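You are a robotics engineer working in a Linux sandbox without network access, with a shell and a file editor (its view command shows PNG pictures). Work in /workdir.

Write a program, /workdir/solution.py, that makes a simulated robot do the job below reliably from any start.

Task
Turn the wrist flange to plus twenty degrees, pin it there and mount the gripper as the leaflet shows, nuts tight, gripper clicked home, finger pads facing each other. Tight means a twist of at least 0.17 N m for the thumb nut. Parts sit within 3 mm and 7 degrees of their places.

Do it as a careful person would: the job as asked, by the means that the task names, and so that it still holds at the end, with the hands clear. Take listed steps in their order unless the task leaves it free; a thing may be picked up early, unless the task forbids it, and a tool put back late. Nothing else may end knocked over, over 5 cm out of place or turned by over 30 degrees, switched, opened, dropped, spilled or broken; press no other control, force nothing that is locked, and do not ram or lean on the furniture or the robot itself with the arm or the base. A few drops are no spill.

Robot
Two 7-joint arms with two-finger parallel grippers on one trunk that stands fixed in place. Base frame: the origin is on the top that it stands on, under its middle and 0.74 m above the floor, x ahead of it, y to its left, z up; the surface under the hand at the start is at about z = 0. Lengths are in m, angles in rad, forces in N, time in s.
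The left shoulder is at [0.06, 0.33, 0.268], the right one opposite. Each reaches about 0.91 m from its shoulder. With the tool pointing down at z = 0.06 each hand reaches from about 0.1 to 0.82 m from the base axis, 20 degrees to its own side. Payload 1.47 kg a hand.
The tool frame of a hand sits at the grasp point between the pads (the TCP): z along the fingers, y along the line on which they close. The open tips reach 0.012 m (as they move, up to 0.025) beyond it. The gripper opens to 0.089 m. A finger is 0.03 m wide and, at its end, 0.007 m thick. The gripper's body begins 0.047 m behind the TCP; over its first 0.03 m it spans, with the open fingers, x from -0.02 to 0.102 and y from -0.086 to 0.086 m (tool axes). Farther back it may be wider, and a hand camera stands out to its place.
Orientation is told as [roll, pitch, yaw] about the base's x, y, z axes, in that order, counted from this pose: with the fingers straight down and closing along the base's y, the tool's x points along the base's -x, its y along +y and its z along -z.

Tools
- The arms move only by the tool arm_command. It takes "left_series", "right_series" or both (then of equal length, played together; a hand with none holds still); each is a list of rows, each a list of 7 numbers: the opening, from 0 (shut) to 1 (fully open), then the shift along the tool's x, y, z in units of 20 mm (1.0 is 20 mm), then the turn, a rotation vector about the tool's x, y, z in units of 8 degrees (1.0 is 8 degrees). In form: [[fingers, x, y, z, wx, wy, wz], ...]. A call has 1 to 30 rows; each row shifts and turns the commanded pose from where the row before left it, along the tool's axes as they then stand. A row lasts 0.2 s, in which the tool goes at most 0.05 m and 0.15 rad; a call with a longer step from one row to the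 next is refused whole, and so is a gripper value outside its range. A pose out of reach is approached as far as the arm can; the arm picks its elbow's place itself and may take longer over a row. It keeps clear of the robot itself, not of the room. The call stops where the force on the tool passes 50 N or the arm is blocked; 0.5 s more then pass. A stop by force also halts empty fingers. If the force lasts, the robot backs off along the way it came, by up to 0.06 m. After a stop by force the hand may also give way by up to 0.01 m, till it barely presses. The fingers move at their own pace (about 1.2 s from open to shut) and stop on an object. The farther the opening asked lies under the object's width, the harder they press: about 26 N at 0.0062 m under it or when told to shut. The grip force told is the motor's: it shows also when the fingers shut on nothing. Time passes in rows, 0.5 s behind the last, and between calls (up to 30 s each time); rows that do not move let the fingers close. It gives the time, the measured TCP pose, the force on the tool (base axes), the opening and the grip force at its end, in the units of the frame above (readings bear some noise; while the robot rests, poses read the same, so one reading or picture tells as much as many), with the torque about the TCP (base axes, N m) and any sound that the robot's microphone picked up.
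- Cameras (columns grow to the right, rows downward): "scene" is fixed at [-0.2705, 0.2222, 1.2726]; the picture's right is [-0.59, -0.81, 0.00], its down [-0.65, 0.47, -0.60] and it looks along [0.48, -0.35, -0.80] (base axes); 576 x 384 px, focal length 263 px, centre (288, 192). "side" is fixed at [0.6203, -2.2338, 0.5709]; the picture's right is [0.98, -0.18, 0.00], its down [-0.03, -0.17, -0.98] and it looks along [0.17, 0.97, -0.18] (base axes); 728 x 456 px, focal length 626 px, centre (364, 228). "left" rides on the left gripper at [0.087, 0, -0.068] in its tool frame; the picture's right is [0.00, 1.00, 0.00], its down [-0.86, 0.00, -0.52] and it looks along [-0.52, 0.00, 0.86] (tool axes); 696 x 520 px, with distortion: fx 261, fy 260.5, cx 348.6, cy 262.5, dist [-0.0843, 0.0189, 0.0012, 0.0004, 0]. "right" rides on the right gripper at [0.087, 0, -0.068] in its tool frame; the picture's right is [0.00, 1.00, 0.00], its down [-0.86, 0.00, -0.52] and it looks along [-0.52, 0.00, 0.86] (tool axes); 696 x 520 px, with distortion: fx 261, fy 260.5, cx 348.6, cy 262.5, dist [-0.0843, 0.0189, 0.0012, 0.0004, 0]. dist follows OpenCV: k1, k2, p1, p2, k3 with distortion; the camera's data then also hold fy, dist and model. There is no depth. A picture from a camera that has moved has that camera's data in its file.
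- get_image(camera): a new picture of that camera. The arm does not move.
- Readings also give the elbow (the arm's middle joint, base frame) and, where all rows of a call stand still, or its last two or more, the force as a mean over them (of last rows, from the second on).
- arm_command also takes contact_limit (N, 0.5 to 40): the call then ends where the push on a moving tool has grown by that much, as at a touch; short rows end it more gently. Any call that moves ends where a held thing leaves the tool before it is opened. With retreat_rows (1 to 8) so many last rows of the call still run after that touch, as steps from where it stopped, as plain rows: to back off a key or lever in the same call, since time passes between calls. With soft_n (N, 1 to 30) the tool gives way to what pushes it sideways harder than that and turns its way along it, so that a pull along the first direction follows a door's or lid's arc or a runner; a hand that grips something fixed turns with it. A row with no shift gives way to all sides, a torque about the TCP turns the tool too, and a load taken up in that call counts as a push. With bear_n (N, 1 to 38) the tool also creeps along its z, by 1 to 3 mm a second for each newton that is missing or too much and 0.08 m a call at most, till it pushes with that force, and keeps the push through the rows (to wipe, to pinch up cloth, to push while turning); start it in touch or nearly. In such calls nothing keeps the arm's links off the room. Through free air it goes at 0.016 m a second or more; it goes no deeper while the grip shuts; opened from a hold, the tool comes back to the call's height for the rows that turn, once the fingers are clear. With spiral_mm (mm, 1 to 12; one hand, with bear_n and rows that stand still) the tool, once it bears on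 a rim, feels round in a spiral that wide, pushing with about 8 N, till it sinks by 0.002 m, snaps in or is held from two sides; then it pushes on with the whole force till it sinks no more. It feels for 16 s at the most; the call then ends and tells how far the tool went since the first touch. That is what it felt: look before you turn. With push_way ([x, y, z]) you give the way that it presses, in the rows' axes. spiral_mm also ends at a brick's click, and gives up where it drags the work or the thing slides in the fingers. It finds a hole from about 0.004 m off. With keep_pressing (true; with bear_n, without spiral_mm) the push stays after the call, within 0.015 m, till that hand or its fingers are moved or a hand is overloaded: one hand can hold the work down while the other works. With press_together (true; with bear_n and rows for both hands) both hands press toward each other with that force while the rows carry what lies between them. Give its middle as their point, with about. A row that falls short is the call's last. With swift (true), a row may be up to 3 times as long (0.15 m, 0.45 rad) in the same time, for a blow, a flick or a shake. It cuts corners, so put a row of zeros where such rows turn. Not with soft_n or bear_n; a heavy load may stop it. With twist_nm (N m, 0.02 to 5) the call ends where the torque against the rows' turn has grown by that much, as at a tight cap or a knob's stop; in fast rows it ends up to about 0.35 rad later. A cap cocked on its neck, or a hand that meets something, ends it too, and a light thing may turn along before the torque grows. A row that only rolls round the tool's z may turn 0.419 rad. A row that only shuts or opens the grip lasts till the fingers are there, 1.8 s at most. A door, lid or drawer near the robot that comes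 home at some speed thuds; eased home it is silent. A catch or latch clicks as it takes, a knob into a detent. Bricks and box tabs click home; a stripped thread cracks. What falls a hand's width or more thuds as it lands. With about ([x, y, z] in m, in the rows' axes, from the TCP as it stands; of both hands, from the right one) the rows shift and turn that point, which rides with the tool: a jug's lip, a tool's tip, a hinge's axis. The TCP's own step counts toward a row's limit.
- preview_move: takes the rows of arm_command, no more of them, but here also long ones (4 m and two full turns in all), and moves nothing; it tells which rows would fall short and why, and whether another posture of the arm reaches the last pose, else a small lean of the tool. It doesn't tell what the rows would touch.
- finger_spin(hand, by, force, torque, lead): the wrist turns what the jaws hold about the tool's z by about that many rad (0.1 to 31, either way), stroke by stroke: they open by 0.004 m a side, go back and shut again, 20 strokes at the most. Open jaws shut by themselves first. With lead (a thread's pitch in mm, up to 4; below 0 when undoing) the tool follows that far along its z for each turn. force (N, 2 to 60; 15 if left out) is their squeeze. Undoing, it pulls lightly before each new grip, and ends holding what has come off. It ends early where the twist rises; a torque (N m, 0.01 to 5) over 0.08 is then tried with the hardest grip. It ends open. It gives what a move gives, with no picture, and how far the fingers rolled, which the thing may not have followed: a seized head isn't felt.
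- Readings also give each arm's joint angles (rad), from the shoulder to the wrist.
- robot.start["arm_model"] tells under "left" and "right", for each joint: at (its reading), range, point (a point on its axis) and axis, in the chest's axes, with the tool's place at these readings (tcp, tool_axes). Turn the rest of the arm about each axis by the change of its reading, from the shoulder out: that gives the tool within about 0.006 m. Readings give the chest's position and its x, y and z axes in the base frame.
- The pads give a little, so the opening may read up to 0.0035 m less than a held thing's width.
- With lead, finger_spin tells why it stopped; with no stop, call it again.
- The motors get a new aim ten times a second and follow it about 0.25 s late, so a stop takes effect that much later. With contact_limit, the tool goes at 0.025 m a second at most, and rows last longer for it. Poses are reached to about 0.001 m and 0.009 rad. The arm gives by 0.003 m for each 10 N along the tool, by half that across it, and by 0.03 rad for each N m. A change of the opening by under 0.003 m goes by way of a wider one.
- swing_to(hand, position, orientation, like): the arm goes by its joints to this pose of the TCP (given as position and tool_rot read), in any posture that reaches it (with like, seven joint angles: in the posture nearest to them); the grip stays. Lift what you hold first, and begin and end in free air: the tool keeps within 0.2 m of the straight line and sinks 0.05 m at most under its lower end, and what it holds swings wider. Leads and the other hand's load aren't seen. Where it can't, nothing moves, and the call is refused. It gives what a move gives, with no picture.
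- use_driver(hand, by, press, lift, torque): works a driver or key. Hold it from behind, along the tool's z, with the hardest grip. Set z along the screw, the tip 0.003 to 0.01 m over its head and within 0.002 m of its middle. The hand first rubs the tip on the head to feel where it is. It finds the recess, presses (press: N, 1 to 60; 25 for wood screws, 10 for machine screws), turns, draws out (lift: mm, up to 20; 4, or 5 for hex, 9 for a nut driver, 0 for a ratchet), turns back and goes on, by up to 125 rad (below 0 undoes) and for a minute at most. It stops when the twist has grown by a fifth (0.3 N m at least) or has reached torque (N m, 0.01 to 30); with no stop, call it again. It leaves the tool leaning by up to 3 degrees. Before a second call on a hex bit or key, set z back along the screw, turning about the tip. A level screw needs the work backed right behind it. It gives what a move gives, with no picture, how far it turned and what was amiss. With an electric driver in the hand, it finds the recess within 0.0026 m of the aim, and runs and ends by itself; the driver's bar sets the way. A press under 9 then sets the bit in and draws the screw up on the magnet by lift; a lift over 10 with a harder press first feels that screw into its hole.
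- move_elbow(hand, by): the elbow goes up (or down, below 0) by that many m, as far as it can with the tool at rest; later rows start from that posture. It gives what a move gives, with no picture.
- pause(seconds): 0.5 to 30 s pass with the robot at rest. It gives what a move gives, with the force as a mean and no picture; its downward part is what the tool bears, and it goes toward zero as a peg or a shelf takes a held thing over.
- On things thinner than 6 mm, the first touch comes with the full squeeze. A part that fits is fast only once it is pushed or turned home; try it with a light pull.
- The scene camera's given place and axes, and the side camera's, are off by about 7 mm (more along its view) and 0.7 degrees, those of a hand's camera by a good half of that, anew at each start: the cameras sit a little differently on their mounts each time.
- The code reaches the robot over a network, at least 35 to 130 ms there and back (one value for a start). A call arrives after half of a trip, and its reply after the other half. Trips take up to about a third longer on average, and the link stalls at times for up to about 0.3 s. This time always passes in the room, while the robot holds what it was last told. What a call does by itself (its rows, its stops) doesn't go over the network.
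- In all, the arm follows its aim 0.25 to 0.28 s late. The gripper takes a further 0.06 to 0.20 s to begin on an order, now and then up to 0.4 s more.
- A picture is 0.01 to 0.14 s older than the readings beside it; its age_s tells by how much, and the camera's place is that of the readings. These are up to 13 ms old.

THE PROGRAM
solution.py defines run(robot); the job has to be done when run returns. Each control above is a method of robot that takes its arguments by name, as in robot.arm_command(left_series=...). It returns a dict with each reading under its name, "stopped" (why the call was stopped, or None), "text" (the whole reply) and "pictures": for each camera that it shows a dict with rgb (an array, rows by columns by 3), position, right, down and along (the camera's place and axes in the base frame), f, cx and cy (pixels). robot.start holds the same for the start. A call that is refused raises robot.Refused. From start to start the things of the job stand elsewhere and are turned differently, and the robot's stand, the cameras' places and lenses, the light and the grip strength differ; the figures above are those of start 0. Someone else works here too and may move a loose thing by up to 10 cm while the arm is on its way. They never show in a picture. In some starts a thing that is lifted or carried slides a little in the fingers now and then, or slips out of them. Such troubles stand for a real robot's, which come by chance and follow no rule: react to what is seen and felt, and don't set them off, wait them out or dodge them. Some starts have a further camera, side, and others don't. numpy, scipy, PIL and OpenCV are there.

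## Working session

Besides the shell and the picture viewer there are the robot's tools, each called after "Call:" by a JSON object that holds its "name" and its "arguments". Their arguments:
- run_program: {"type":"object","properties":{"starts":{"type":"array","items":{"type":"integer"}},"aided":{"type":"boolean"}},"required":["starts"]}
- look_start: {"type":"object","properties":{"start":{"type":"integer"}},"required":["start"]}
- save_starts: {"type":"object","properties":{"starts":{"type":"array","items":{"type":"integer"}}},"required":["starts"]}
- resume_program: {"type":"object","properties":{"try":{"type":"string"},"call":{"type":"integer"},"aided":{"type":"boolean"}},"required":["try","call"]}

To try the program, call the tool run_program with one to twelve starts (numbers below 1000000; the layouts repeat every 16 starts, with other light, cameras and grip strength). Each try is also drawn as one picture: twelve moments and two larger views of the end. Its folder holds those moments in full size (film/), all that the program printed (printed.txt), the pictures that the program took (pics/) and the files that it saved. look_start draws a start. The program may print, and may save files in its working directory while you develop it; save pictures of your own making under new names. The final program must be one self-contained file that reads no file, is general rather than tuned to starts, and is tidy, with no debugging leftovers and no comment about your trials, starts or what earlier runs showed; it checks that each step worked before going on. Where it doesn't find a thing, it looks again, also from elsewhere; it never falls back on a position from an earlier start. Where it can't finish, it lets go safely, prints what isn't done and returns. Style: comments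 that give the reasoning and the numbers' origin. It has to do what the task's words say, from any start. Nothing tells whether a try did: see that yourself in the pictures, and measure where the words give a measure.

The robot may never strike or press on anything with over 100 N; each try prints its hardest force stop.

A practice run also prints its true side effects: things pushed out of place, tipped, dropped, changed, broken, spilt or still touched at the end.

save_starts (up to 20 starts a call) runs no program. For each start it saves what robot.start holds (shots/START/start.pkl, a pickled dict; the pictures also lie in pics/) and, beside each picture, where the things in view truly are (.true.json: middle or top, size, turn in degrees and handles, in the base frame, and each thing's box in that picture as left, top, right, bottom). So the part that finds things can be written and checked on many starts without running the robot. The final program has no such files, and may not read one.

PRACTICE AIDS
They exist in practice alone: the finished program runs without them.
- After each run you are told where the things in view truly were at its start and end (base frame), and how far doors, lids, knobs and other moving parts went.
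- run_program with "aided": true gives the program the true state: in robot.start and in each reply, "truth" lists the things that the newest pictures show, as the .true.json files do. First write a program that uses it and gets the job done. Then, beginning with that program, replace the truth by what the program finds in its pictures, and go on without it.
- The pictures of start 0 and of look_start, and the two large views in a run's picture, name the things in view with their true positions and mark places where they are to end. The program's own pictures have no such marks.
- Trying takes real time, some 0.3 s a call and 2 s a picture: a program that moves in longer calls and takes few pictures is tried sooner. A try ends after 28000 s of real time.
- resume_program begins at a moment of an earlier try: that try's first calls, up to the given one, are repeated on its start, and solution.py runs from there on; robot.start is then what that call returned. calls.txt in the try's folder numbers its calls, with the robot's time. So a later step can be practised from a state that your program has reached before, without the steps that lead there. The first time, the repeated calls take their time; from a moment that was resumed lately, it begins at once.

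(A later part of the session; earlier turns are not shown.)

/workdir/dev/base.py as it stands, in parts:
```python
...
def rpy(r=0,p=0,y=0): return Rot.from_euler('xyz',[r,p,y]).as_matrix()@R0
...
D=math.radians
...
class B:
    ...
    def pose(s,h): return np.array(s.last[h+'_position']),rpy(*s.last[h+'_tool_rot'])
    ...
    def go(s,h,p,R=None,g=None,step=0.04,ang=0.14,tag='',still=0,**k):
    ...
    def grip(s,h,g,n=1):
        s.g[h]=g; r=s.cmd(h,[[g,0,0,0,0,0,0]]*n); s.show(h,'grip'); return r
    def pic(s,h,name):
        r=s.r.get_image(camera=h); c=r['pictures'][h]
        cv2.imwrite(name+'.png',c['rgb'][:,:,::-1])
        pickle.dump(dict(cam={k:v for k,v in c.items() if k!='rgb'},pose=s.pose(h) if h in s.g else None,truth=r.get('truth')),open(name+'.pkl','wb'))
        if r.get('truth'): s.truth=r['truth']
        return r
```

View /workdir/v/a.png

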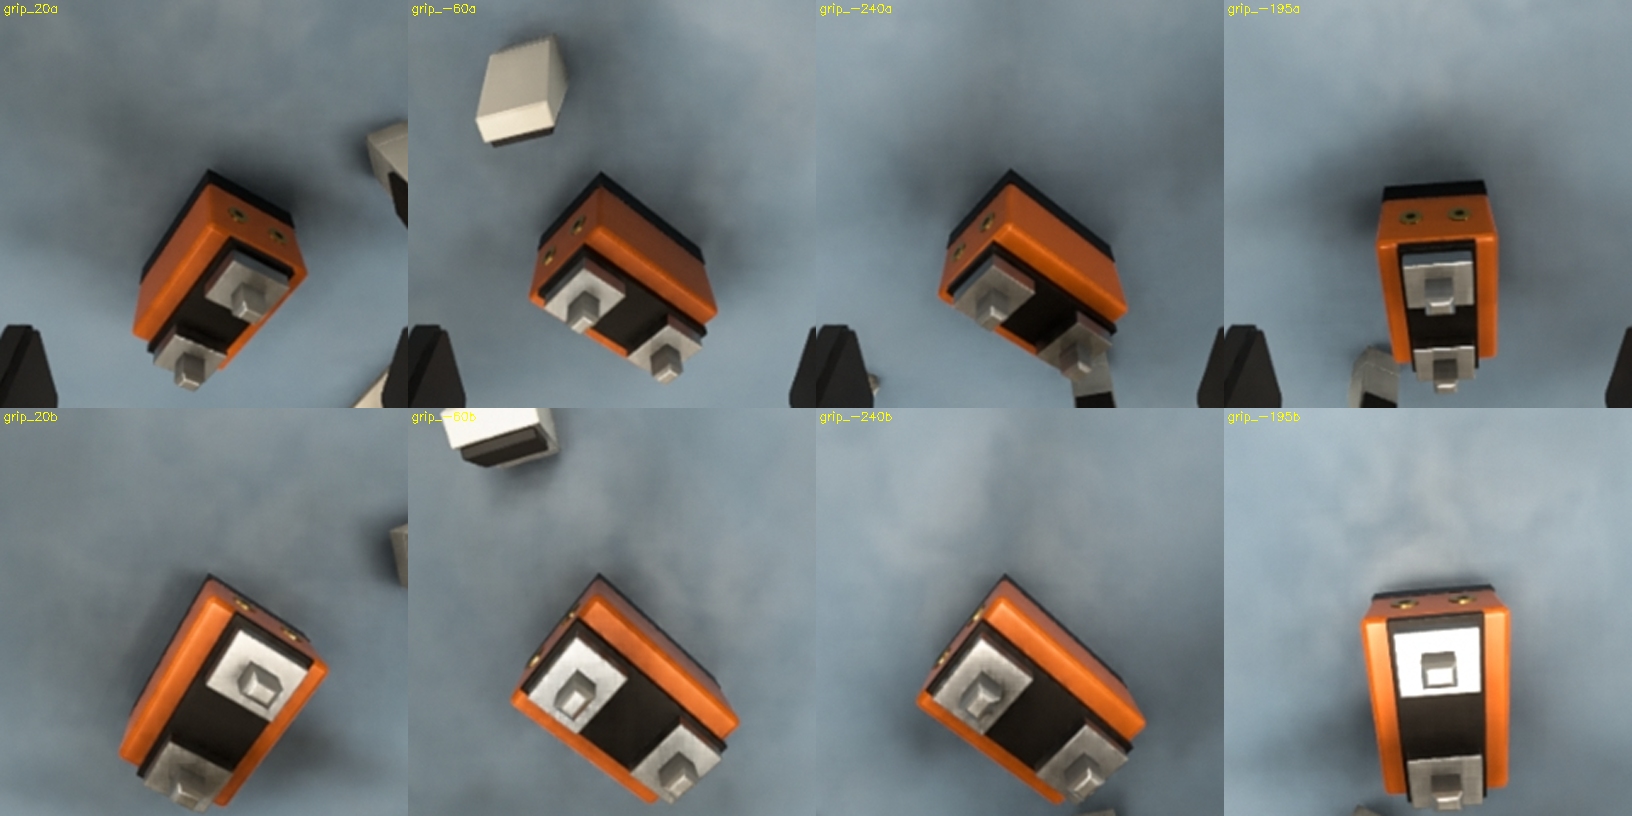

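View /workdir/v/b.png

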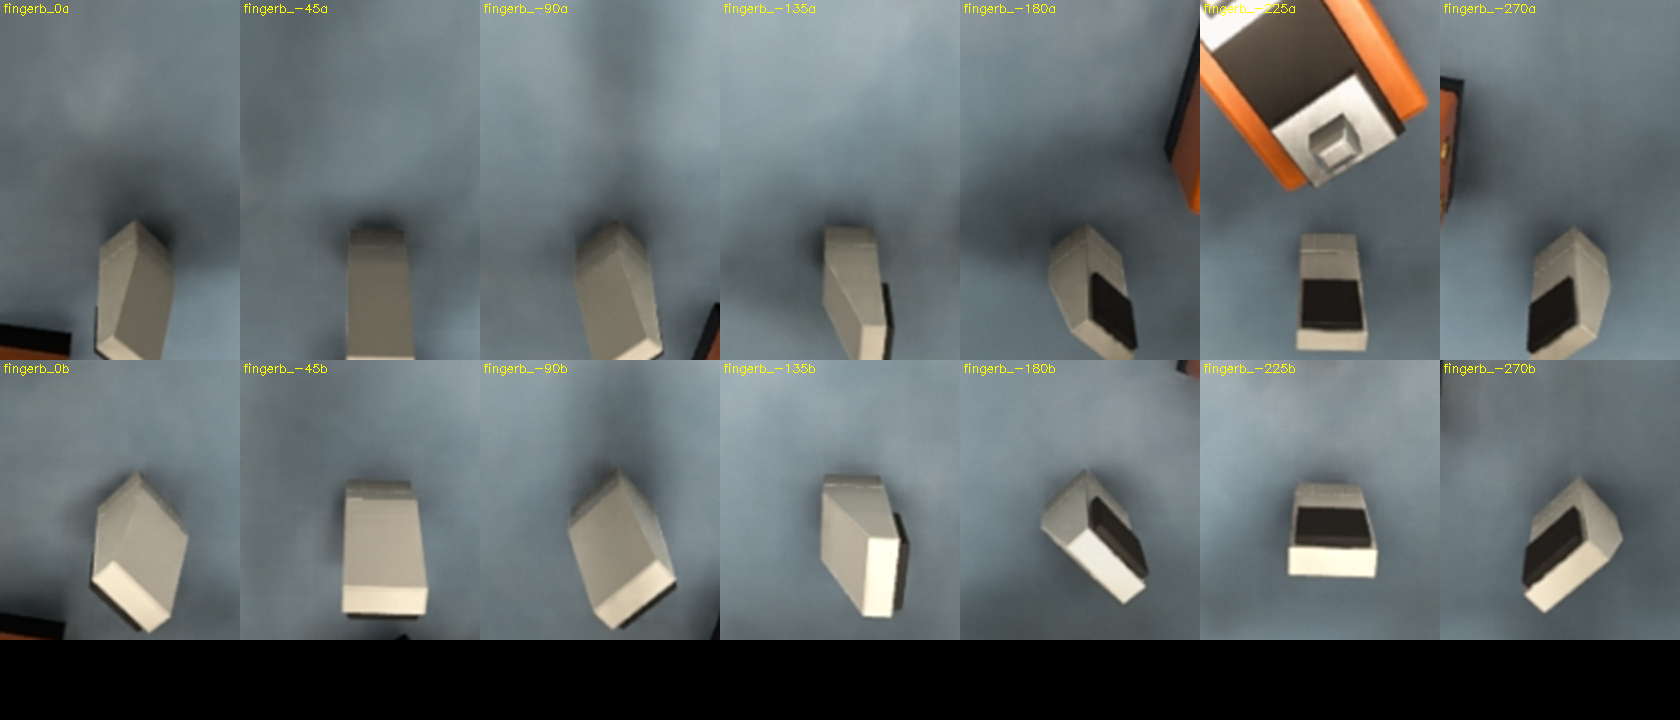

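View /workdir/v/c.png

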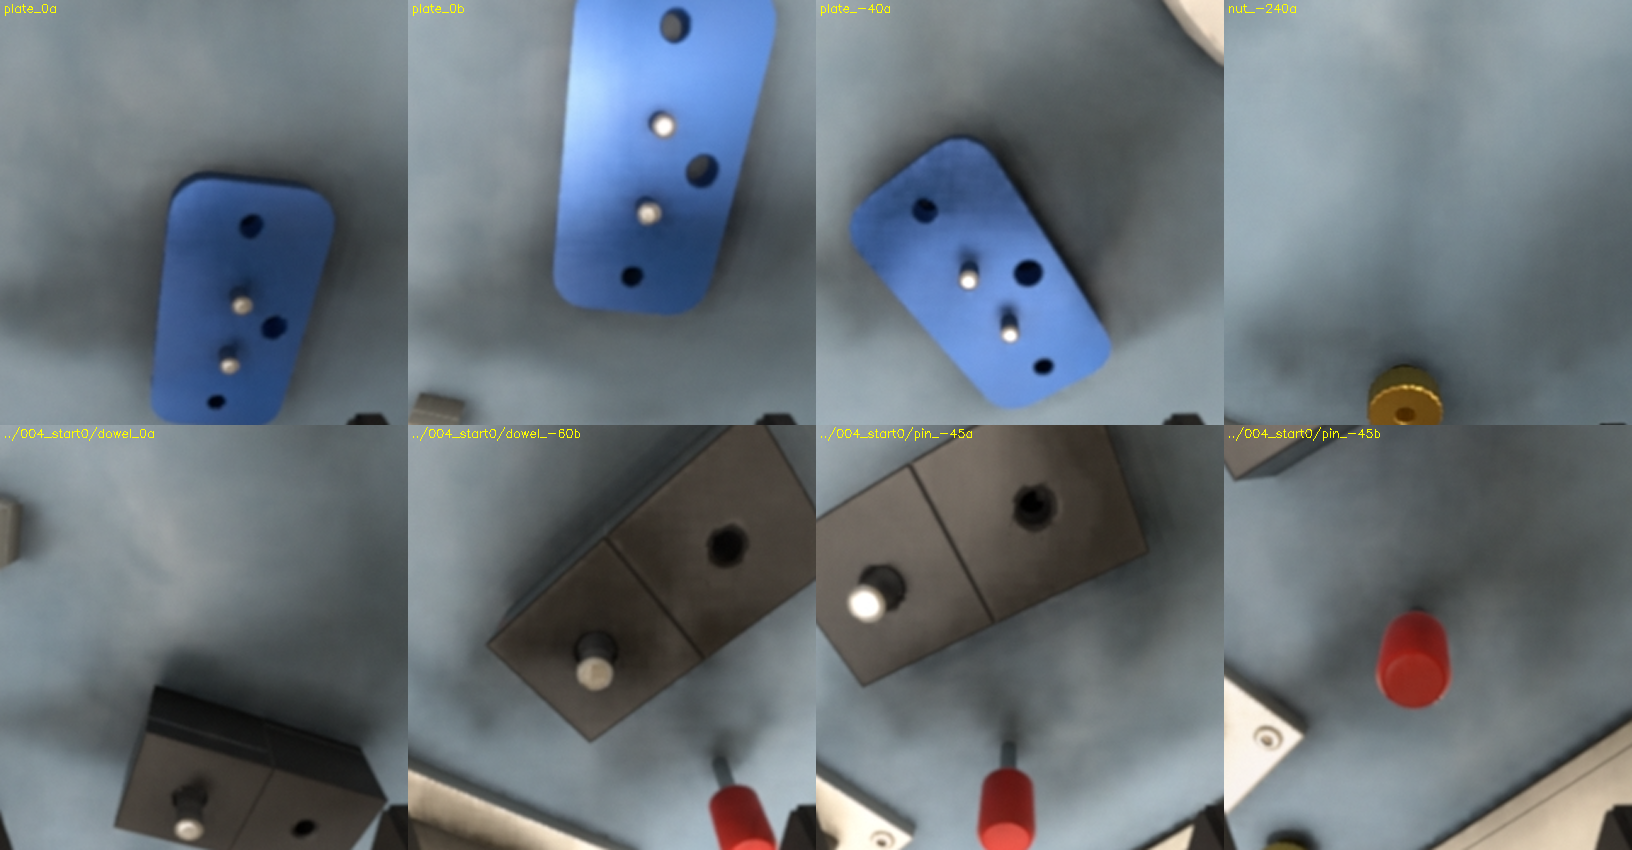

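```bash
cd /workdir; cat > dev/sift.py <<'E'
import glob,pickle,cv2,numpy as np,sys,itertools
from scipy.spatial.transform import Rotation as Rot
from scipy.optimize import least_squares
np.set_printoptions(precision=3,suppress=True,linewidth=160)
def load(f):
    d=pickle.load(open(f,'rb')); c=d['cam']; im=cv2.imread(f[:-4]+'.png')
    return dict(im=im,C=np.array(c['position']),R=np.c_[c['right'],c['down'],c['along']],K=np.array([[c['f'],0,c['cx']],[0,c['fy'],c['cy']],[0,0,1]]),d=np.array(c['dist']),pose=d['pose'],name=f)
def run(files):
    V=[load(f) for f in files]; sift=cv2.SIFT_create(contrastThreshold=0.02,enable_precise_upscale=True)
    for v in V:
        g=cv2.cvtColor(v['im'],cv2.COLOR_BGR2GRAY); m=np.full(g.shape,255,np.uint8); m[305:,:260]=0; m[305:,430:]=0; m[470:]=0
        k,v['des']=sift.detectAndCompute(g,m); v['px']=np.array([a.pt for a in k]); v['sz']=np.array([a.size for a in k])
        v['n']=np.c_[cv2.undistortPointsIter(v['px'][:,None],v['K'],v['d'],None,None,(3,30,1e-6))[:,0],np.ones(len(k))]
    M=[]
    for i,j in itertools.combinations(range(len(V)),2):
        a,b=V[i],V[j]
        if np.linalg.norm(a['C']-b['C'])<0.02: continue
        for m,n in cv2.BFMatcher().knnMatch(a['des'],b['des'],k=2):
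            if m.distance<0.65*n.distance and a['sz'][m.queryIdx]<10 and b['sz'][m.trainIdx]<10: M.append((i,j,*a['n'][m.queryIdx],*b['n'][m.trainIdx]))
    M=np.array(M); I=M[:,0].astype(int);J=M[:,1].astype(int)
    Rs=np.array([v['R'] for v in V]);Cs=np.array([v['C'] for v in V])
    def res(x):
        dR=Rot.from_rotvec(np.radians(x[3:6])).as_matrix(); R=Rs@dR; C=Cs+Rs@(x[:3]/1000)
        def ray(n,I):
            n=n.copy(); n[:,:2]=n[:,:2]*(1+x[6]/100)+x[7:9]/261
            r=np.einsum('nij,nj->ni',R[I],n); return r/np.linalg.norm(r,axis=1)[:,None]
        a=ray(M[:,2:5],I);b=ray(M[:,5:8],J);t=C[J]-C[I]
        na=np.cross(t,a);nb=np.cross(t,b)
        return (na*b).sum(1)/np.sqrt((na**2).sum(1)+(nb**2).sum(1))*261
    for free in(0,1):
        x=np.zeros(9)
        for s in(3,1,.3):
            o=least_squares(lambda x:np.r_[res(x),x[:3]/50,x[6:]*(0.01 if free else 1000)],x,loss='cauchy',f_scale=s); x=o.x
        r=res(x);print(len(r),(abs(r)<1).sum(),np.median(abs(r)),x,np.sqrt(np.diag(np.linalg.inv(o.jac.T@o.jac)))*.3)
    print([ (v['pose'][1].T@(v['C']-v['pose'][0])*1000).round(1) for v in V[::6]])
run(sorted(glob.glob('runs/002_start0/*.pkl')+glob.glob('runs/003_start0/fla*.pkl')+glob.glob('runs/003_start0/dow*.pkl')+glob.glob('runs/003_start0/pin*.pkl')+glob.glob('runs/004_start0/*.pkl')+glob.glob('runs/005_start0/plate*.pkl')))
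run(sorted(glob.glob('runs/005_start0/[gf]*.pkl')))
E
python3 dev/sift.py
```

```text
23119 12814 0.5898825023865879 [ 2.976  1.191  3.199 -0.056 -0.126  0.103 -0.273  0.     0.   ] [0.031 0.054 0.09  0.01  0.007 0.003 0.055 0.    0.   ]
23119 12827 0.5904825770410493 [ 2.681  0.904  3.094 -0.042 -0.149  0.111 -0.389  0.61   0.371] [0.043 0.07  0.089 0.012 0.008 0.003 0.053 0.063 0.095]
[array([ 86.5,   0.8, -67.4]), array([ 85.8,   1.1, -67.5]), array([ 86.2,   0.8, -67.8]), array([ 86.4,   0.7, -67.8]), array([ 87. ,   0.5, -67.8]), array([ 87.2,   0.5, -67.9])]
1743 450 16.03299820847569 [-5.185  0.259 -5.834 -0.03   0.123  0.514 -0.     0.     0.   ] [0.095 5.622 9.275 0.044 0.034 0.04  0.    0.    0.   ]
1743 1743 0.008787311777460883 [     -0.018 -118735.055      -0.03      112.638     -50.766      28.594    -100.001       0.018       0.061] [    15.    139274.796     15.        93.411    269.526    152.142      0.006     30.        30.   ]
[array([ 86.8,  -0.2, -68.4]), array([ 86.2,   0. , -68.7]), array([ 86.3,   0.4, -68.2]), array([ 86.6,  -0.3, -67.8])]
```

```bash
cd /workdir; cat dev/base.py > solution.py; cat >> solution.py <<'E'
def run(robot):
    b=B(robot)
    B.show=lambda *a:None
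    b.go('right',[0.33,-0.35,0.3],rpy())
    b.go('left',[0.33,0.18,0.3],rpy())
    R=rpy(0,0,D(0)); P=np.array([0.30,0.01,0.17])
    b.go('left',P,R); n=[0]; log=[]
    def rep(tag):
        r=b.pic('left',f's{n[0]:02d}'); c=r['pictures']['left']; p,R=b.c['left']; n[0]+=1
        Rc=np.c_[c['right'],c['down'],c['along']]
        log.append((p,R,b.last['left_joint angles'],b.last['left_gripper_width']))
        print(tag,'read-cmd',((b.pose('left')[0]-p)*1000).round(1),'cam-cmd',(R.T@(c['position']-p)*1000).round(1),Rot.from_matrix(R.T@Rc).as_euler('xyz',degrees=True).round(2))
    rep('first'); b.last=robot.pause(seconds=1); rep('pause'); b.last=robot.pause(seconds=2); rep('pause')
    for ax in range(2):
      for d in [.3,.6,.9,1.2,1.5,1.2,.9,.6,.3,0]:
        b.go('left',P+np.eye(3)[ax]*d/1000,R); rep(f'small {ax} {d}')
    rng=np.random.default_rng(0)
    for i in range(3):
        b.go('left',P+rng.uniform(-.05,.05,3)+[0,0,.05],R); b.go('left',P,R); rep('back'); b.go('left',P,R); rep('still')
    for y in (30,60,90):
        b.go('left',[0.28,0.01,0.17],rpy(0,0,D(y)),still=3); rep(f'yaw {y}')
    b.go('left',[0.28,0.35,0.12],rpy(0,0,D(90)))
    for g in (1,.8,.6,.4,.2,0.1,0):
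        b.grip('left',g); rep(f'g {g} {b.last["left_gripper_width"]}')
    pickle.dump(log,open('log.pk','wb'))
E
```

```text
(no output)
```

Call:
{"name": "run_program", "arguments": {"starts": [0], "aided": true}}

```text
start 0: the program ran to its end; ended at 54 s after 84 calls; force stops 0; side effects: none; picture: runs/006_start0/film.png
truly, at the start (base frame, m): index pin middle [0.337, 0.138, 0.024], turned -129.0 degrees; dowel middle [0.27, 0.165, 0.033], turned -109.0 degrees; adapter plate middle [0.095, 0.183, 0.011], turned -6.0 degrees; gripper finger middle [0.193, 0.107, 0.024], turned -105.0 degrees; gripper finger middle [0.318, -0.193, 0.024], turned -137.0 degrees; thumb nut middle [0.371, 0.025, 0.01], turned -166.0 degrees; thumb nut middle [0.209, -0.111, 0.01], turned 178.0 degrees; air gripper middle [0.378, -0.239, 0.03], turned 79.0 degrees; leaflet middle [0.507, 0.078, 0.133], turned -93.0 degrees; wrist flange middle [0.277, 0.01, 0.102], turned to -0.0 degrees (shut -45.0, open 45.0); pin block middle [0.276, 0.183, 0.015], turned -109.0 degrees
truly, at the end (base frame, m): index pin middle [0.337, 0.138, 0.024], turned -129.0 degrees; adapter plate middle [0.095, 0.183, 0.011], turned -6.0 degrees; gripper finger middle [0.193, 0.107, 0.024], turned -105.0 degrees; gripper finger middle [0.318, -0.193, 0.024], turned -137.0 degrees; thumb nut middle [0.371, 0.025, 0.01], turned -166.0 degrees; thumb nut middle [0.209, -0.111, 0.01], turned 178.0 degrees; air gripper middle [0.378, -0.239, 0.03], turned 79.0 degrees; pin block middle [0.276, 0.183, 0.015], turned -109.0 degrees; wrist flange middle [0.277, 0.01, 0.102], turned to -0.0 degrees (shut -45.0, open 45.0); leaflet middle [0.507, 0.078, 0.133],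 turned -93.0 degrees
truly, parts that move: wrist flange turns from -45 (shut) to 45 (open) degrees: -0 at the start, -0 to -0 on the way, -0 at the end
cmd [-0.6  0.5 -0.4] cam-cmd [ 86.8   1.2 -67.5] [-31.12   0.01  89.86]
small 0 0.3 read-cmd [-0.2  0.6 -0.5] cam-cmd [ 86.4   1.3 -67.5] [-31.1    0.02  89.85]
small 0 0 read-cmd [ 0.1  0.6 -0.5] cam-cmd [ 86.1   1.3 -67.5] [-31.1    0.02  89.85]
small 1 0.3 read-cmd [ 0.1  0.3 -0.5] cam-cmd [ 86.1   1.  -67.5] [-31.1    0.02  89.85]
small 1 0.6 read-cmd [ 0.1  0.  -0.5] cam-cmd [ 86.1   0.7 -67.5] [-31.1    0.02  89.85]
small 1 0.9 read-cmd [-0.5  0.3 -0.1] cam-cmd [ 86.8   1.2 -67.5] [-31.11   0.02  89.84]
small 1 1.2 read-cmd [-0.4  0.  -0.1] cam-cmd [ 86.8   0.9 -67.4] [-31.1    0.03  89.83]
small 1 1.5 read-cmd [ 0.   0.5 -0.2] cam-cmd [ 86.3   1.4 -67.5] [-31.11   0.02  89.84]
small 1 1.2 read-cmd [-0.1  0.7 -0.2] cam-cmd [ 86.4   1.7 -67.5] [-31.12   0.03  89.85]
small 1 0.9 read-cmd [-0.6  0.4 -0.4] cam-cmd [ 87.    0.9 -67.5] [-31.09   0.03  89.86]
small 1 0.6 read-cmd [-0.5  0.8 -0.4] cam-cmd [ 86.9   1.3 -67.5] [-31.09   0.03  89.84]
small 1 0.3 read-cmd [-0.5  1.1 -0.4] cam-cmd [ 86.9   1.6 -67.5] [-31.09   0.02  89.85]
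small 1 0 read-cmd [-0.6 -0.1 -0.5] cam-cmd [ 86.9   0.6 -67.5] [-31.08   0.04  89.85]
back read-cmd [-0.3  0.2  0.1] cam-cmd [ 86.6   0.9 -68.1] [-31.16  -0.05  89.83]
still read-cmd [-0.3 -0.1  0. ] cam-cmd [ 86.5   0.6 -68.1] [-31.11   0.03  89.85]
back read-cmd [1.  0.4 1. ] cam-cmd [ 85.3   1.1 -69.2] [-30.93   0.2   89.85]
still read-cmd [0.9 0.7 1.2] cam-cmd [ 85.5   1.4 -69.1] [-31.1    0.02  89.84]
back read-cmd [-0.3 -0.4  0.3] cam-cmd [ 86.7   0.5 -68.5] [-31.1    0.12  89.86]
still read-cmd [-0.4  0.   0.5] cam-cmd [ 86.7   0.9 -68.5] [-31.13   0.03  89.84]
yaw 30 read-cmd [-0.2  0.4 -0.5] cam-cmd [ 85.8   1.  -67.3] [-31.21  -0.04  89.87]
yaw 60 read-cmd [-0.1  0.3 -0.1] cam-cmd [ 85.6   0.6 -68. ] [-31.2   -0.01  89.98]
yaw 90 read-cmd [ 0.1  0.5 -0.6] cam-cmd [ 85.5  -0.4 -67.3] [-31.26   0.01  89.79]
g 1 0.0888 read-cmd [ 1.3  0.5 -1. ] cam-cmd [ 85.7  -1.3 -66.7] [-31.29   0.01  89.81]
g 0.8 0.0708 read-cmd [ 1.3  0.5 -1.1] cam-cmd [ 85.7  -1.4 -66.6] [-31.29   0.01  89.8 ]
g 0.6 0.0527 read-cmd [ 1.2  0.5 -1.1] cam-cmd [ 85.7  -1.3 -66.6] [-31.29   0.01  89.8 ]
g 0.4 0.036 read-cmd [ 1.2  0.5 -1.2] cam-cmd [ 85.7  -1.3 -66.6] [-31.29   0.02  89.79]
g 0.2 0.018 read-cmd [ 1.2  0.5 -1.2] cam-cmd [ 85.7  -1.3 -66.5] [-31.29   0.02  89.79]
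g 0.1 0.008 read-cmd [ 1.2  0.5 -1.3] cam-cmd [ 85.7  -1.3 -66.5] [-31.29   0.02  89.79]
g 0 0.0002 read-cmd [ 1.2  0.5 -1.3] cam-cmd [ 85.7  -1.3 -66.4] [-31.29   0.02  89.78]
```

```bash
cd /workdir/runs/006_start0; python3 - <<'E'
import cv2,numpy as np
L=open('printed.txt').read().split('\n')
def g(i): return cv2.imread(f's{i:02d}.png',0).astype(np.float32)[50:170,230:460]
for i in range(29):
    w=np.eye(2,3,dtype=np.float32); _,w=cv2.findTransformECC(g(0),g(i),w,cv2.MOTION_TRANSLATION)
    print(L[i],'img mm',(-w[::-1,2]*0.125/261*1000).round(2))
E
```

```text
first read-cmd [ 1.8  0.9 -0.2] cam-cmd [ 84.7   1.7 -67.9] [-31.11   0.02  89.81] img mm [0. 0.]
pause read-cmd [ 1.7  0.9 -0.3] cam-cmd [ 84.8   1.6 -67.9] [-31.11   0.03  89.82] img mm [-0.08 -0.04]
pause read-cmd [ 1.7  0.9 -0.3] cam-cmd [ 84.8   1.6 -67.9] [-31.11   0.03  89.82] img mm [-0.08 -0.06]
small 0 0.3 read-cmd [ 0.7  0.1 -0.1] cam-cmd [ 85.8   0.8 -67.7] [-31.09   0.03  89.85] img mm [-0.85 -0.92]
small 0 0.6 read-cmd [ 0.5  0.1 -0.1] cam-cmd [ 86.    0.9 -67.7] [-31.09   0.03  89.84] img mm [-0.74 -0.85]
small 0 0.9 read-cmd [ 0.2  0.2 -0.1] cam-cmd [ 86.3   0.9 -67.7] [-31.09   0.03  89.84] img mm [-0.73 -0.85]
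small 0 1.2 read-cmd [-0.1  0.2 -0.1] cam-cmd [ 86.6   0.9 -67.7] [-31.09   0.03  89.84] img mm [-0.72 -0.86]
small 0 1.5 read-cmd [ 0.3  0.9 -0.3] cam-cmd [ 86.    1.8 -67.7] [-31.1    0.02  89.83] img mm [0.01 0.02]
small 0 1.2 read-cmd [ 0.4  0.8 -0.2] cam-cmd [ 85.8   1.7 -67.7] [-31.1    0.02  89.84] img mm [-0.09 -0.07]
small 0 0.9 read-cmd [ 0.8  0.9 -0.3] cam-cmd [ 85.5   1.7 -67.7] [-31.1    0.02  89.84] img mm [-0.09 -0.06]
small 0 0.6 read-cmd [-0.6  0.5 -0.4] cam-cmd [ 86.8   1.2 -67.5] [-31.12   0.01  89.86] img mm [-1.7  -0.36]
small 0 0.3 read-cmd [-0.2  0.6 -0.5] cam-cmd [ 86.4   1.3 -67.5] [-31.1    0.02  89.85] img mm [-1.6  -0.29]
small 0 0 read-cmd [ 0.1  0.6 -0.5] cam-cmd [ 86.1   1.3 -67.5] [-31.1    0.02  89.85] img mm [-1.59 -0.3 ]
small 1 0.3 read-cmd [ 0.1  0.3 -0.5] cam-cmd [ 86.1   1.  -67.5] [-31.1    0.02  89.85] img mm [-1.61 -0.29]
small 1 0.6 read-cmd [ 0.1  0.  -0.5] cam-cmd [ 86.1   0.7 -67.5] [-31.1    0.02  89.85] img mm [-1.59 -0.28]
small 1 0.9 read-cmd [-0.5  0.3 -0.1] cam-cmd [ 86.8   1.2 -67.5] [-31.11   0.02  89.84] img mm [-2.53  0.27]
small 1 1.2 read-cmd [-0.4  0.  -0.1] cam-cmd [ 86.8   0.9 -67.4] [-31.1    0.03  89.83] img mm [-2.5  0.3]
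small 1 1.5 read-cmd [ 0.   0.5 -0.2] cam-cmd [ 86.3   1.4 -67.5] [-31.11   0.02  89.84] img mm [-1.76  1.18]
small 1 1.2 read-cmd [-0.1  0.7 -0.2] cam-cmd [ 86.4   1.7 -67.5] [-31.12   0.03  89.85] img mm [-1.82  1.11]
small 1 0.9 read-cmd [-0.6  0.4 -0.4] cam-cmd [ 87.    0.9 -67.5] [-31.09   0.03  89.86] img mm [-2.58  0.19]
small 1 0.6 read-cmd [-0.5  0.8 -0.4] cam-cmd [ 86.9   1.3 -67.5] [-31.09   0.03  89.84] img mm [-2.47  0.29]
small 1 0.3 read-cmd [-0.5  1.1 -0.4] cam-cmd [ 86.9   1.6 -67.5] [-31.09   0.02  89.85] img mm [-2.49  0.28]
small 1 0 read-cmd [-0.6 -0.1 -0.5] cam-cmd [ 86.9   0.6 -67.5] [-31.08   0.04  89.85] img mm [-2.36 -1.14]
back read-cmd [-0.3  0.2  0.1] cam-cmd [ 86.6   0.9 -68.1] [-31.16  -0.05  89.83] img mm [-2.04 -1.06]
still read-cmd [-0.3 -0.1  0. ] cam-cmd [ 86.5   0.6 -68.1] [-31.11   0.03  89.85] img mm [-2.05 -1.16]
back read-cmd [1.  0.4 1. ] cam-cmd [ 85.3   1.1 -69.2] [-30.93   0.2   89.85] img mm [-0.99 -0.35]
still read-cmd [0.9 0.7 1.2] cam-cmd [ 85.5   1.4 -69.1] [-31.1    0.02  89.84] img mm [-0.8  -0.37]
back read-cmd [-0.3 -0.4  0.3] cam-cmd [ 86.7   0.5 -68.5] [-31.1    0.12  89.86] img mm [-2.13 -1.16]
still read-cmd [-0.4  0.   0.5] cam-cmd [ 86.7   0.9 -68.5] [-31.13   0.03  89.84] img mm [-2.14 -0.86]
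```

```bash
cd /workdir; mkdir -p src; cat > src/10_geometry.py <<'E'
import itertools
import math

import cv2
import numpy as np
from scipy import ndimage
from scipy.spatial.transform import Rotation

MM = 1e-3
DEG = math.pi / 180


# --------------------------------------------------------------------------------------------
# Poses (4 x 4 matrices) and shapes
# --------------------------------------------------------------------------------------------

def pose(x=0.0, y=0.0, z=0.0, yaw=0.0):
    c, s = math.cos(yaw), math.sin(yaw)
    return np.array([[c, -s, 0, x], [s, c, 0, y], [0, 0, 1, z], [0, 0, 0, 1.0]])


def motion(shift=(0, 0, 0), turn=(0, 0, 0)):
    """The pose made of a shift and a rotation vector."""
    T = np.eye(4)
    T[:3, :3] = cv2.Rodrigues(np.array(turn, float))[0]
    T[:3, 3] = shift
    return T


def inverse(T):
    out = np.eye(4)
    out[:3, :3] = T[:3, :3].T
    out[:3, 3] = -T[:3, :3].T @ T[:3, 3]
    return out


def apply(T, points):
    return np.asarray(points, float) @ T[:3, :3].T + T[:3, 3]


def raised(T, height):
    return pose(z=height) @ T


def yaw_of(T):
    return math.atan2(T[1, 0] - T[0, 1], T[0, 0] + T[1, 1])


def turn_between(A, B):
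    """The rotation vector, in A's axes, that turns A into B."""
    return Rotation.from_matrix(A[:3, :3].T @ B[:3, :3]).as_rotvec()


def wrap(angle, period=2 * math.pi):
    return (angle + period / 2) % period - period / 2


def norm(v):
    return np.linalg.norm(v, axis=-1)


def unit(v):
    return v / np.maximum(norm(v), 1e-12)[..., None]


def circle(radius, z, x=0.0, y=0.0):
    """A level ring of corners, anticlockwise; given in mm, returned in m."""
    a = np.linspace(0, 2 * math.pi, int(np.clip(radius * 3, 16, 72)), endpoint=False)
    return np.c_[x + radius * np.cos(a), y + radius * np.sin(a), np.full(len(a), z)] * MM


def oblong(half_x, half_y, z, x=0.0, y=0.0, corner=0.0):
    """A level rectangle, anticlockwise, its corners rounded on request; mm in, m out."""
    ring = []
    for quarter, (sx, sy) in enumerate([(1, 1), (-1, 1), (-1, -1), (1, -1)]):
        for a in (quarter + np.linspace(0, 1, 6 if corner else 1)) * math.pi / 2:
            ring.append([x + sx * (half_x - corner) + corner * math.cos(a),
                         y + sy * (half_y - corner) + corner * math.sin(a), z])
    return np.array(ring) * MM


class Shape:
    """Convex solids with lines drawn on them, kept as sample points on edges and faces."""

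    def __init__(self, spacing=1.5):
        self.spacing = spacing * MM
        self.solids = []                    # (face normals, face offsets) of each solid
        self.edges = np.zeros((0, 13))      # point, direction, both faces' normals, is it sharp
        self.skin = np.zeros((0, 6))        # point, normal
        self.paint = np.zeros(0, str)       # the colour at each point of the skin

    def line(self, a, b, left=(0, 0, 1), right=(0, 0, 1), sharp=True):
        count = max(1, round(norm(b - a) / self.spacing))
        points = a + np.outer((np.arange(count) + 0.5) / count, b - a)
        rest = np.tile(np.r_[unit(b - a), left, right, sharp], (count, 1))
        self.edges = np.r_[self.edges, np.c_[points, rest]]
        return self

    def mark(self, ring):
        """A closed line on a level face: the rim of a hole, or a print."""
        for a, b in zip(ring, np.roll(ring, -1, 0)):
            self.line(a, b)
        return self

    def solid(self, lower, upper, colour, lines=True):
        """The solid between two rings. Of a round one's upright edges only the outline shows."""
        next_lower, next_upper = np.roll(lower, -1, 0), np.roll(upper, -1, 0)
        sides = unit(np.cross(next_lower - lower, upper - lower))
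        up = np.array([0, 0, 1.0])
        self.solids.append((np.r_[sides, [up, -up]],
                            np.r_[(sides * lower).sum(1), upper[0, 2], -lower[0, 2]]))
        skin = []
        for i, side in enumerate(sides):
            if lines:
                self.line(lower[i], next_lower[i], side, -up)
                self.line(upper[i], next_upper[i], side, up)
                self.line(lower[i], upper[i], side, sides[i - 1], side @ sides[i - 1] < 0.85)
            for u in self._fractions(next_lower[i] - lower[i]):
                a, b = lower[i] + u * (next_lower[i] - lower[i]), upper[i] + u * (next_upper[i] - upper[i])
                skin += [np.r_[a + v * (b - a), side] for v in self._fractions(b - a)]
        low, size = upper.min(0), np.ptp(upper, axis=0)
        top = np.array([low + size * (u, v, 0) for u in self._fractions(size[:1])
                        for v in self._fractions(size[1:2])])
        skin += [np.r_[p, up] for p in top if (sides @ p < self.solids[-1][1][:-2]).all()]
        self.skin = np.r_[self.skin, skin]
        self.paint = np.r_[self.paint, [colour] * len(skin)]
        return self

    def box(self, half_x, half_y, z0, z1, colour, x=0.0, y=0.0, corner=0.0, lines=True):
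        return self.solid(oblong(half_x, half_y, z0, x, y, corner),
                          oblong(half_x, half_y, z1, x, y, corner), colour, lines)

    def rod(self, radius, z0, z1, colour, x=0.0, y=0.0, lines=True):
        return self.solid(circle(radius, z0, x, y), circle(radius, z1, x, y), colour, lines)

    def _fractions(self, span):
        count = max(1, round(norm(span) / (2 * self.spacing)))
        return (np.arange(count) + 0.5) / count

    def hides(self, points, eye, margin=0.0):
        """Which points the solids, grown by the margin, hide from the eye (shape's own axes)."""
        hidden = np.zeros(len(points), bool)
        start = points + 0.3 * MM * unit(eye - points)      # off the face that a point lies on
        for normals, offsets in self.solids:
            near = start @ normals.T - (offsets + margin - 0.02 * MM)
            far = normals @ eye - (offsets + margin - 0.02 * MM)
            with np.errstate(divide="ignore", invalid="ignore"):
                crossing = near / (near - far)
            enter = np.where(near > 0, np.where(far > 0, 2, crossing), 0).max(1)
            leave = np.where((near <= 0) & (far > 0), crossing, 1).min(1)
            hidden |= enter < leave
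        return hidden

    def edges_seen_from(self, eye):
        e = self.edges
        left = ((eye - e[:, :3]) * e[:, 6:9]).sum(1) > 0
        right = ((eye - e[:, :3]) * e[:, 9:12]).sum(1) > 0
        e = e[np.where(e[:, 12] > 0, left | right, left != right)]
        e = e[~self.hides(e[:, :3], eye)]
        return e[:, :3], e[:, 3:6]

    def skin_seen_from(self, eye):
        facing = (unit(eye - self.skin[:, :3]) * self.skin[:, 3:]).sum(1)
        keep = facing > 0.15
        keep[keep] = ~self.hides(self.skin[keep, :3], eye)
        return self.skin[keep, :3], self.paint[keep], facing[keep]

E
cat > dev/geo.py <<'E'
import sys,glob,pickle
exec(open('/workdir/src/10_geometry.py').read())
np.set_printoptions(precision=3,suppress=True,linewidth=160)
CAL={'left':motion(np.array([2.98,1.19,3.2])*MM,np.array([-.056,-.126,.103])*DEG),'right':np.eye(4)}
class V:
    def __init__(s,f,hand='left'):
        d=pickle.load(open(f+'.pkl','rb')); c=d['cam']; s.im=cv2.imread(f+'.png'); s.c=c; s.hand=hand
        T=np.eye(4); T[:3,:3]=Rotation.from_matrix(np.c_[c['right'],c['down'],c['along']]).as_matrix(); T[:3,3]=c['position']; s.T0=T
        s.K=np.array([[c['f'],0,c['cx']],[0,c['fy'],c['cy']],[0,0,1]])
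    @property
    def T(s): return s.T0@CAL[s.hand]
    def px(s,P):
        Q=apply(inverse(s.T),P); return cv2.projectPoints(Q.reshape(-1,3),np.zeros(3),np.zeros(3),s.K,np.array(s.c['dist']))[0].reshape(*Q.shape[:-1],2)
    def rect(s,T,z,half,res=0.25):
        g=np.arange(-half,half+1e-9,res)*MM; X,Y=np.meshgrid(g,-g)
        p=s.px(apply(T,np.stack([X,Y,X*0+z*MM],-1))).astype(np.float32)
        return cv2.remap(s.im,p,None,cv2.INTER_CUBIC)
def grid(im,half,res=0.25,step=10):
    im=im.copy(); o=im.copy()
    for k in range(-int(half//step),int(half//step)+1):
        i=int(round((half+k*step)/res)); c=(0,0,255) if k==0 else (0,255,0)
        cv2.line(o,(i,0),(i,9999),c); cv2.line(o,(0,i),(9999,i),c)
    return cv2.addWeighted(im,.7,o,.3,0)
E
cat > /tmp/a.py <<'E'
exec(open('/workdir/dev/geo.py').read())
vs=[V('runs/003_start0/flange_'+n) for n in ['0a','0b','-60a','-60b','-120a','-120b']]+[V(f'runs/006_start0/s{i}') for i in (29,30,31)]
T=pose(.28,.01)
g=np.arange(-90,90+1e-9,.5);X,Y=np.meshgrid(g,-g);r=np.hypot(X,Y);a=np.degrees(np.arctan2(-Y,-X))
masks={'dial':(r>62)&(r<78)&(abs(a)<45)&(abs(a)>14),'ring':(r>33)&(r<38)&(abs(abs(a)-90)>35),'tab':np.hypot(X+52,Y)<7}
for z in np.arange(92,116,1.):
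    I=np.array([cv2.cvtColor(v.rect(T,z,90,.5),cv2.COLOR_BGR2GRAY).astype(float) for v in vs]); I-=ndimage.gaussian_filter(I,(0,4,4))
    print(z,{k:round(np.corrcoef(I[:,m]).mean(),3).item() for k,m in masks.items()})
E
python3 /tmp/a.py 2>&1 | tail -30
```

```text
92.0 {'dial': 0.215, 'ring': 0.143, 'tab': 0.074}
93.0 {'dial': 0.379, 'ring': 0.141, 'tab': 0.057}
94.0 {'dial': 0.676, 'ring': 0.139, 'tab': 0.07}
95.0 {'dial': 0.878, 'ring': 0.136, 'tab': 0.087}
96.0 {'dial': 0.712, 'ring': 0.128, 'tab': 0.086}
97.0 {'dial': 0.4, 'ring': 0.116, 'tab': 0.08}
98.0 {'dial': 0.224, 'ring': 0.107, 'tab': 0.079}
99.0 {'dial': 0.155, 'ring': 0.108, 'tab': 0.07}
100.0 {'dial': 0.126, 'ring': 0.111, 'tab': 0.053}
101.0 {'dial': 0.11, 'ring': 0.107, 'tab': 0.051}
102.0 {'dial': 0.104, 'ring': 0.096, 'tab': 0.084}
103.0 {'dial': 0.101, 'ring': 0.085, 'tab': 0.154}
104.0 {'dial': 0.099, 'ring': 0.087, 'tab': 0.257}
105.0 {'dial': 0.095, 'ring': 0.099, 'tab': 0.381}
106.0 {'dial': 0.09, 'ring': 0.114, 'tab': 0.516}
107.0 {'dial': 0.093, 'ring': 0.134, 'tab': 0.658}
108.0 {'dial': 0.094, 'ring': 0.232, 'tab': 0.814}
109.0 {'dial': 0.095, 'ring': 0.506, 'tab': 0.928}
110.0 {'dial': 0.103, 'ring': 0.653, 'tab': 0.889}
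111.0 {'dial': 0.107, 'ring': 0.445, 'tab': 0.71}
112.0 {'dial': 0.105, 'ring': 0.268, 'tab': 0.509}
113.0 {'dial': 0.103, 'ring': 0.162, 'tab': 0.339}
114.0 {'dial': 0.102, 'ring': 0.106, 'tab': 0.209}
115.0 {'dial': 0.098, 'ring': 0.089, 'tab': 0.118}
```

```bash
cd /workdir; cat > /tmp/a.py <<'E'
exec(open('/workdir/dev/geo.py').read())
vs=[V('runs/003_start0/flange_'+n) for n in ['0a','0b','-60a','-60b','-120a','-120b']]+[V(f'runs/006_start0/s{i}') for i in (29,30,31)]
T=pose(.28,.01)
A=np.median([v.rect(T,95,90,.2) for v in vs],0).astype(np.uint8)
B=np.median([v.rect(T,109.7,90,.2) for v in vs],0).astype(np.uint8)
cv2.imwrite('v/a.png',np.hstack([grid(A,90,.2)[:,:700],grid(B,90,.2)[:,100:700]]))
def polar(im,r,a): return ndimage.map_coordinates(cv2.cvtColor(im,cv2.COLOR_BGR2GRAY).astype(float),[(90+r*np.sin(a*DEG))/.2,(90-r*np.cos(a*DEG))/.2],order=1).round()
r=np.arange(60,90,1.);print(r,polar(A,r,10),polar(A,r,20),polar(A,r,15),sep='\n')
r=np.arange(34,42,.5);print(r,np.mean([polar(B,r,a) for a in range(20,340,7)],0).round())
E
python3 /tmp/a.py 2>&1 | tail -30
```

```text
[60. 61. 62. 63. 64. 65. 66. 67. 68. 69. 70. 71. 72. 73. 74. 75. 76. 77. 78. 79. 80. 81. 82. 83. 84. 85. 86. 87. 88. 89.]
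[ 99.  96.  96.  97.  98.  99. 106. 128. 130. 109.  93.  94.  89.  79.  77.  78.  80.  80.  80.  81.  81.  96. 126. 131. 123. 125. 126. 127. 127. 128.]
[ 67.  72.  73.  74.  74.  77. 112. 147. 143. 145. 130.  95. 170. 210. 150. 201. 207. 121. 174. 179.  95. 103. 133. 135. 134. 134. 136. 137. 139. 139.]
[ 77.  78.  79.  81.  81.  83. 110. 141. 144. 115.  84.  95. 131. 205. 215. 201. 157.  89.  79.  78.  79.  98. 127. 132. 133. 130. 133. 134. 133. 133.]
[34.  34.5 35.  35.5 36.  36.5 37.  37.5 38.  38.5 39.  39.5 40.  40.5 41.  41.5] [168. 169. 169. 170. 171. 171. 168. 157. 143. 137. 136. 138. 148. 162. 170. 172.]
```

View /workdir/v/a.png

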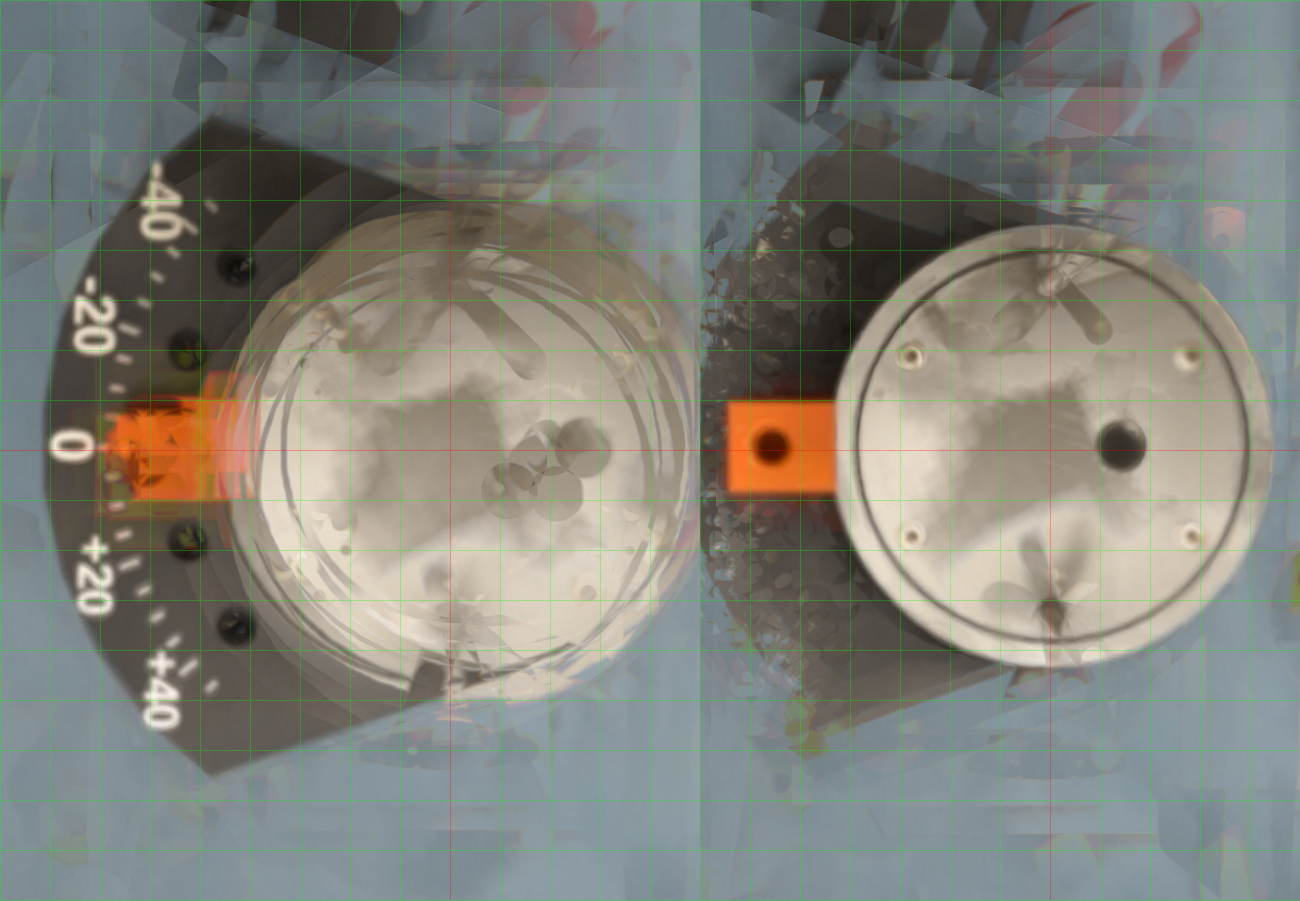

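```bash
cd /workdir; cat > /tmp/a.py <<'E'
exec(open('/workdir/dev/geo.py').read())
out=[]
for i,w in ((32,.0888),(34,.0527),(36,.018),(38,.0002)):
    v=V(f'runs/006_start0/s{i}'); d=pickle.load(open(f'runs/006_start0/s{i}.pkl','rb'))
    T=np.eye(4);T[:3,3]=d['pose'][0];T[:3,:3]=d['pose'][1]
    th=math.asin((w/2-.009)/.055); tip=.055*math.cos(th)-.0299
    im=cv2.resize(((v.im/255.)**.5*255).astype(np.uint8),None,fx=2,fy=2,interpolation=cv2.INTER_CUBIC)
    for s in(1,-1):
        sh=Shape().box(15,3.5,tip/MM-40,tip/MM,'k',y=s*(w/2/MM+3.5))
        P,_=sh.edges_seen_from(apply(inverse(T),v.T[:3,3]))
        for p in v.px(apply(T,P)): cv2.circle(im,(int(round(p[0]*2+.5)),int(round(p[1]*2+.5))),1,(0,0,255),-1)
    out.append(im[480:,296:1096])
cv2.imwrite('v/a.png',np.vstack([np.hstack(out[:2]),np.hstack(out[2:])]))
E
python3 /tmp/a.py 2>&1 | tail -30
```

```text
(no output)
```

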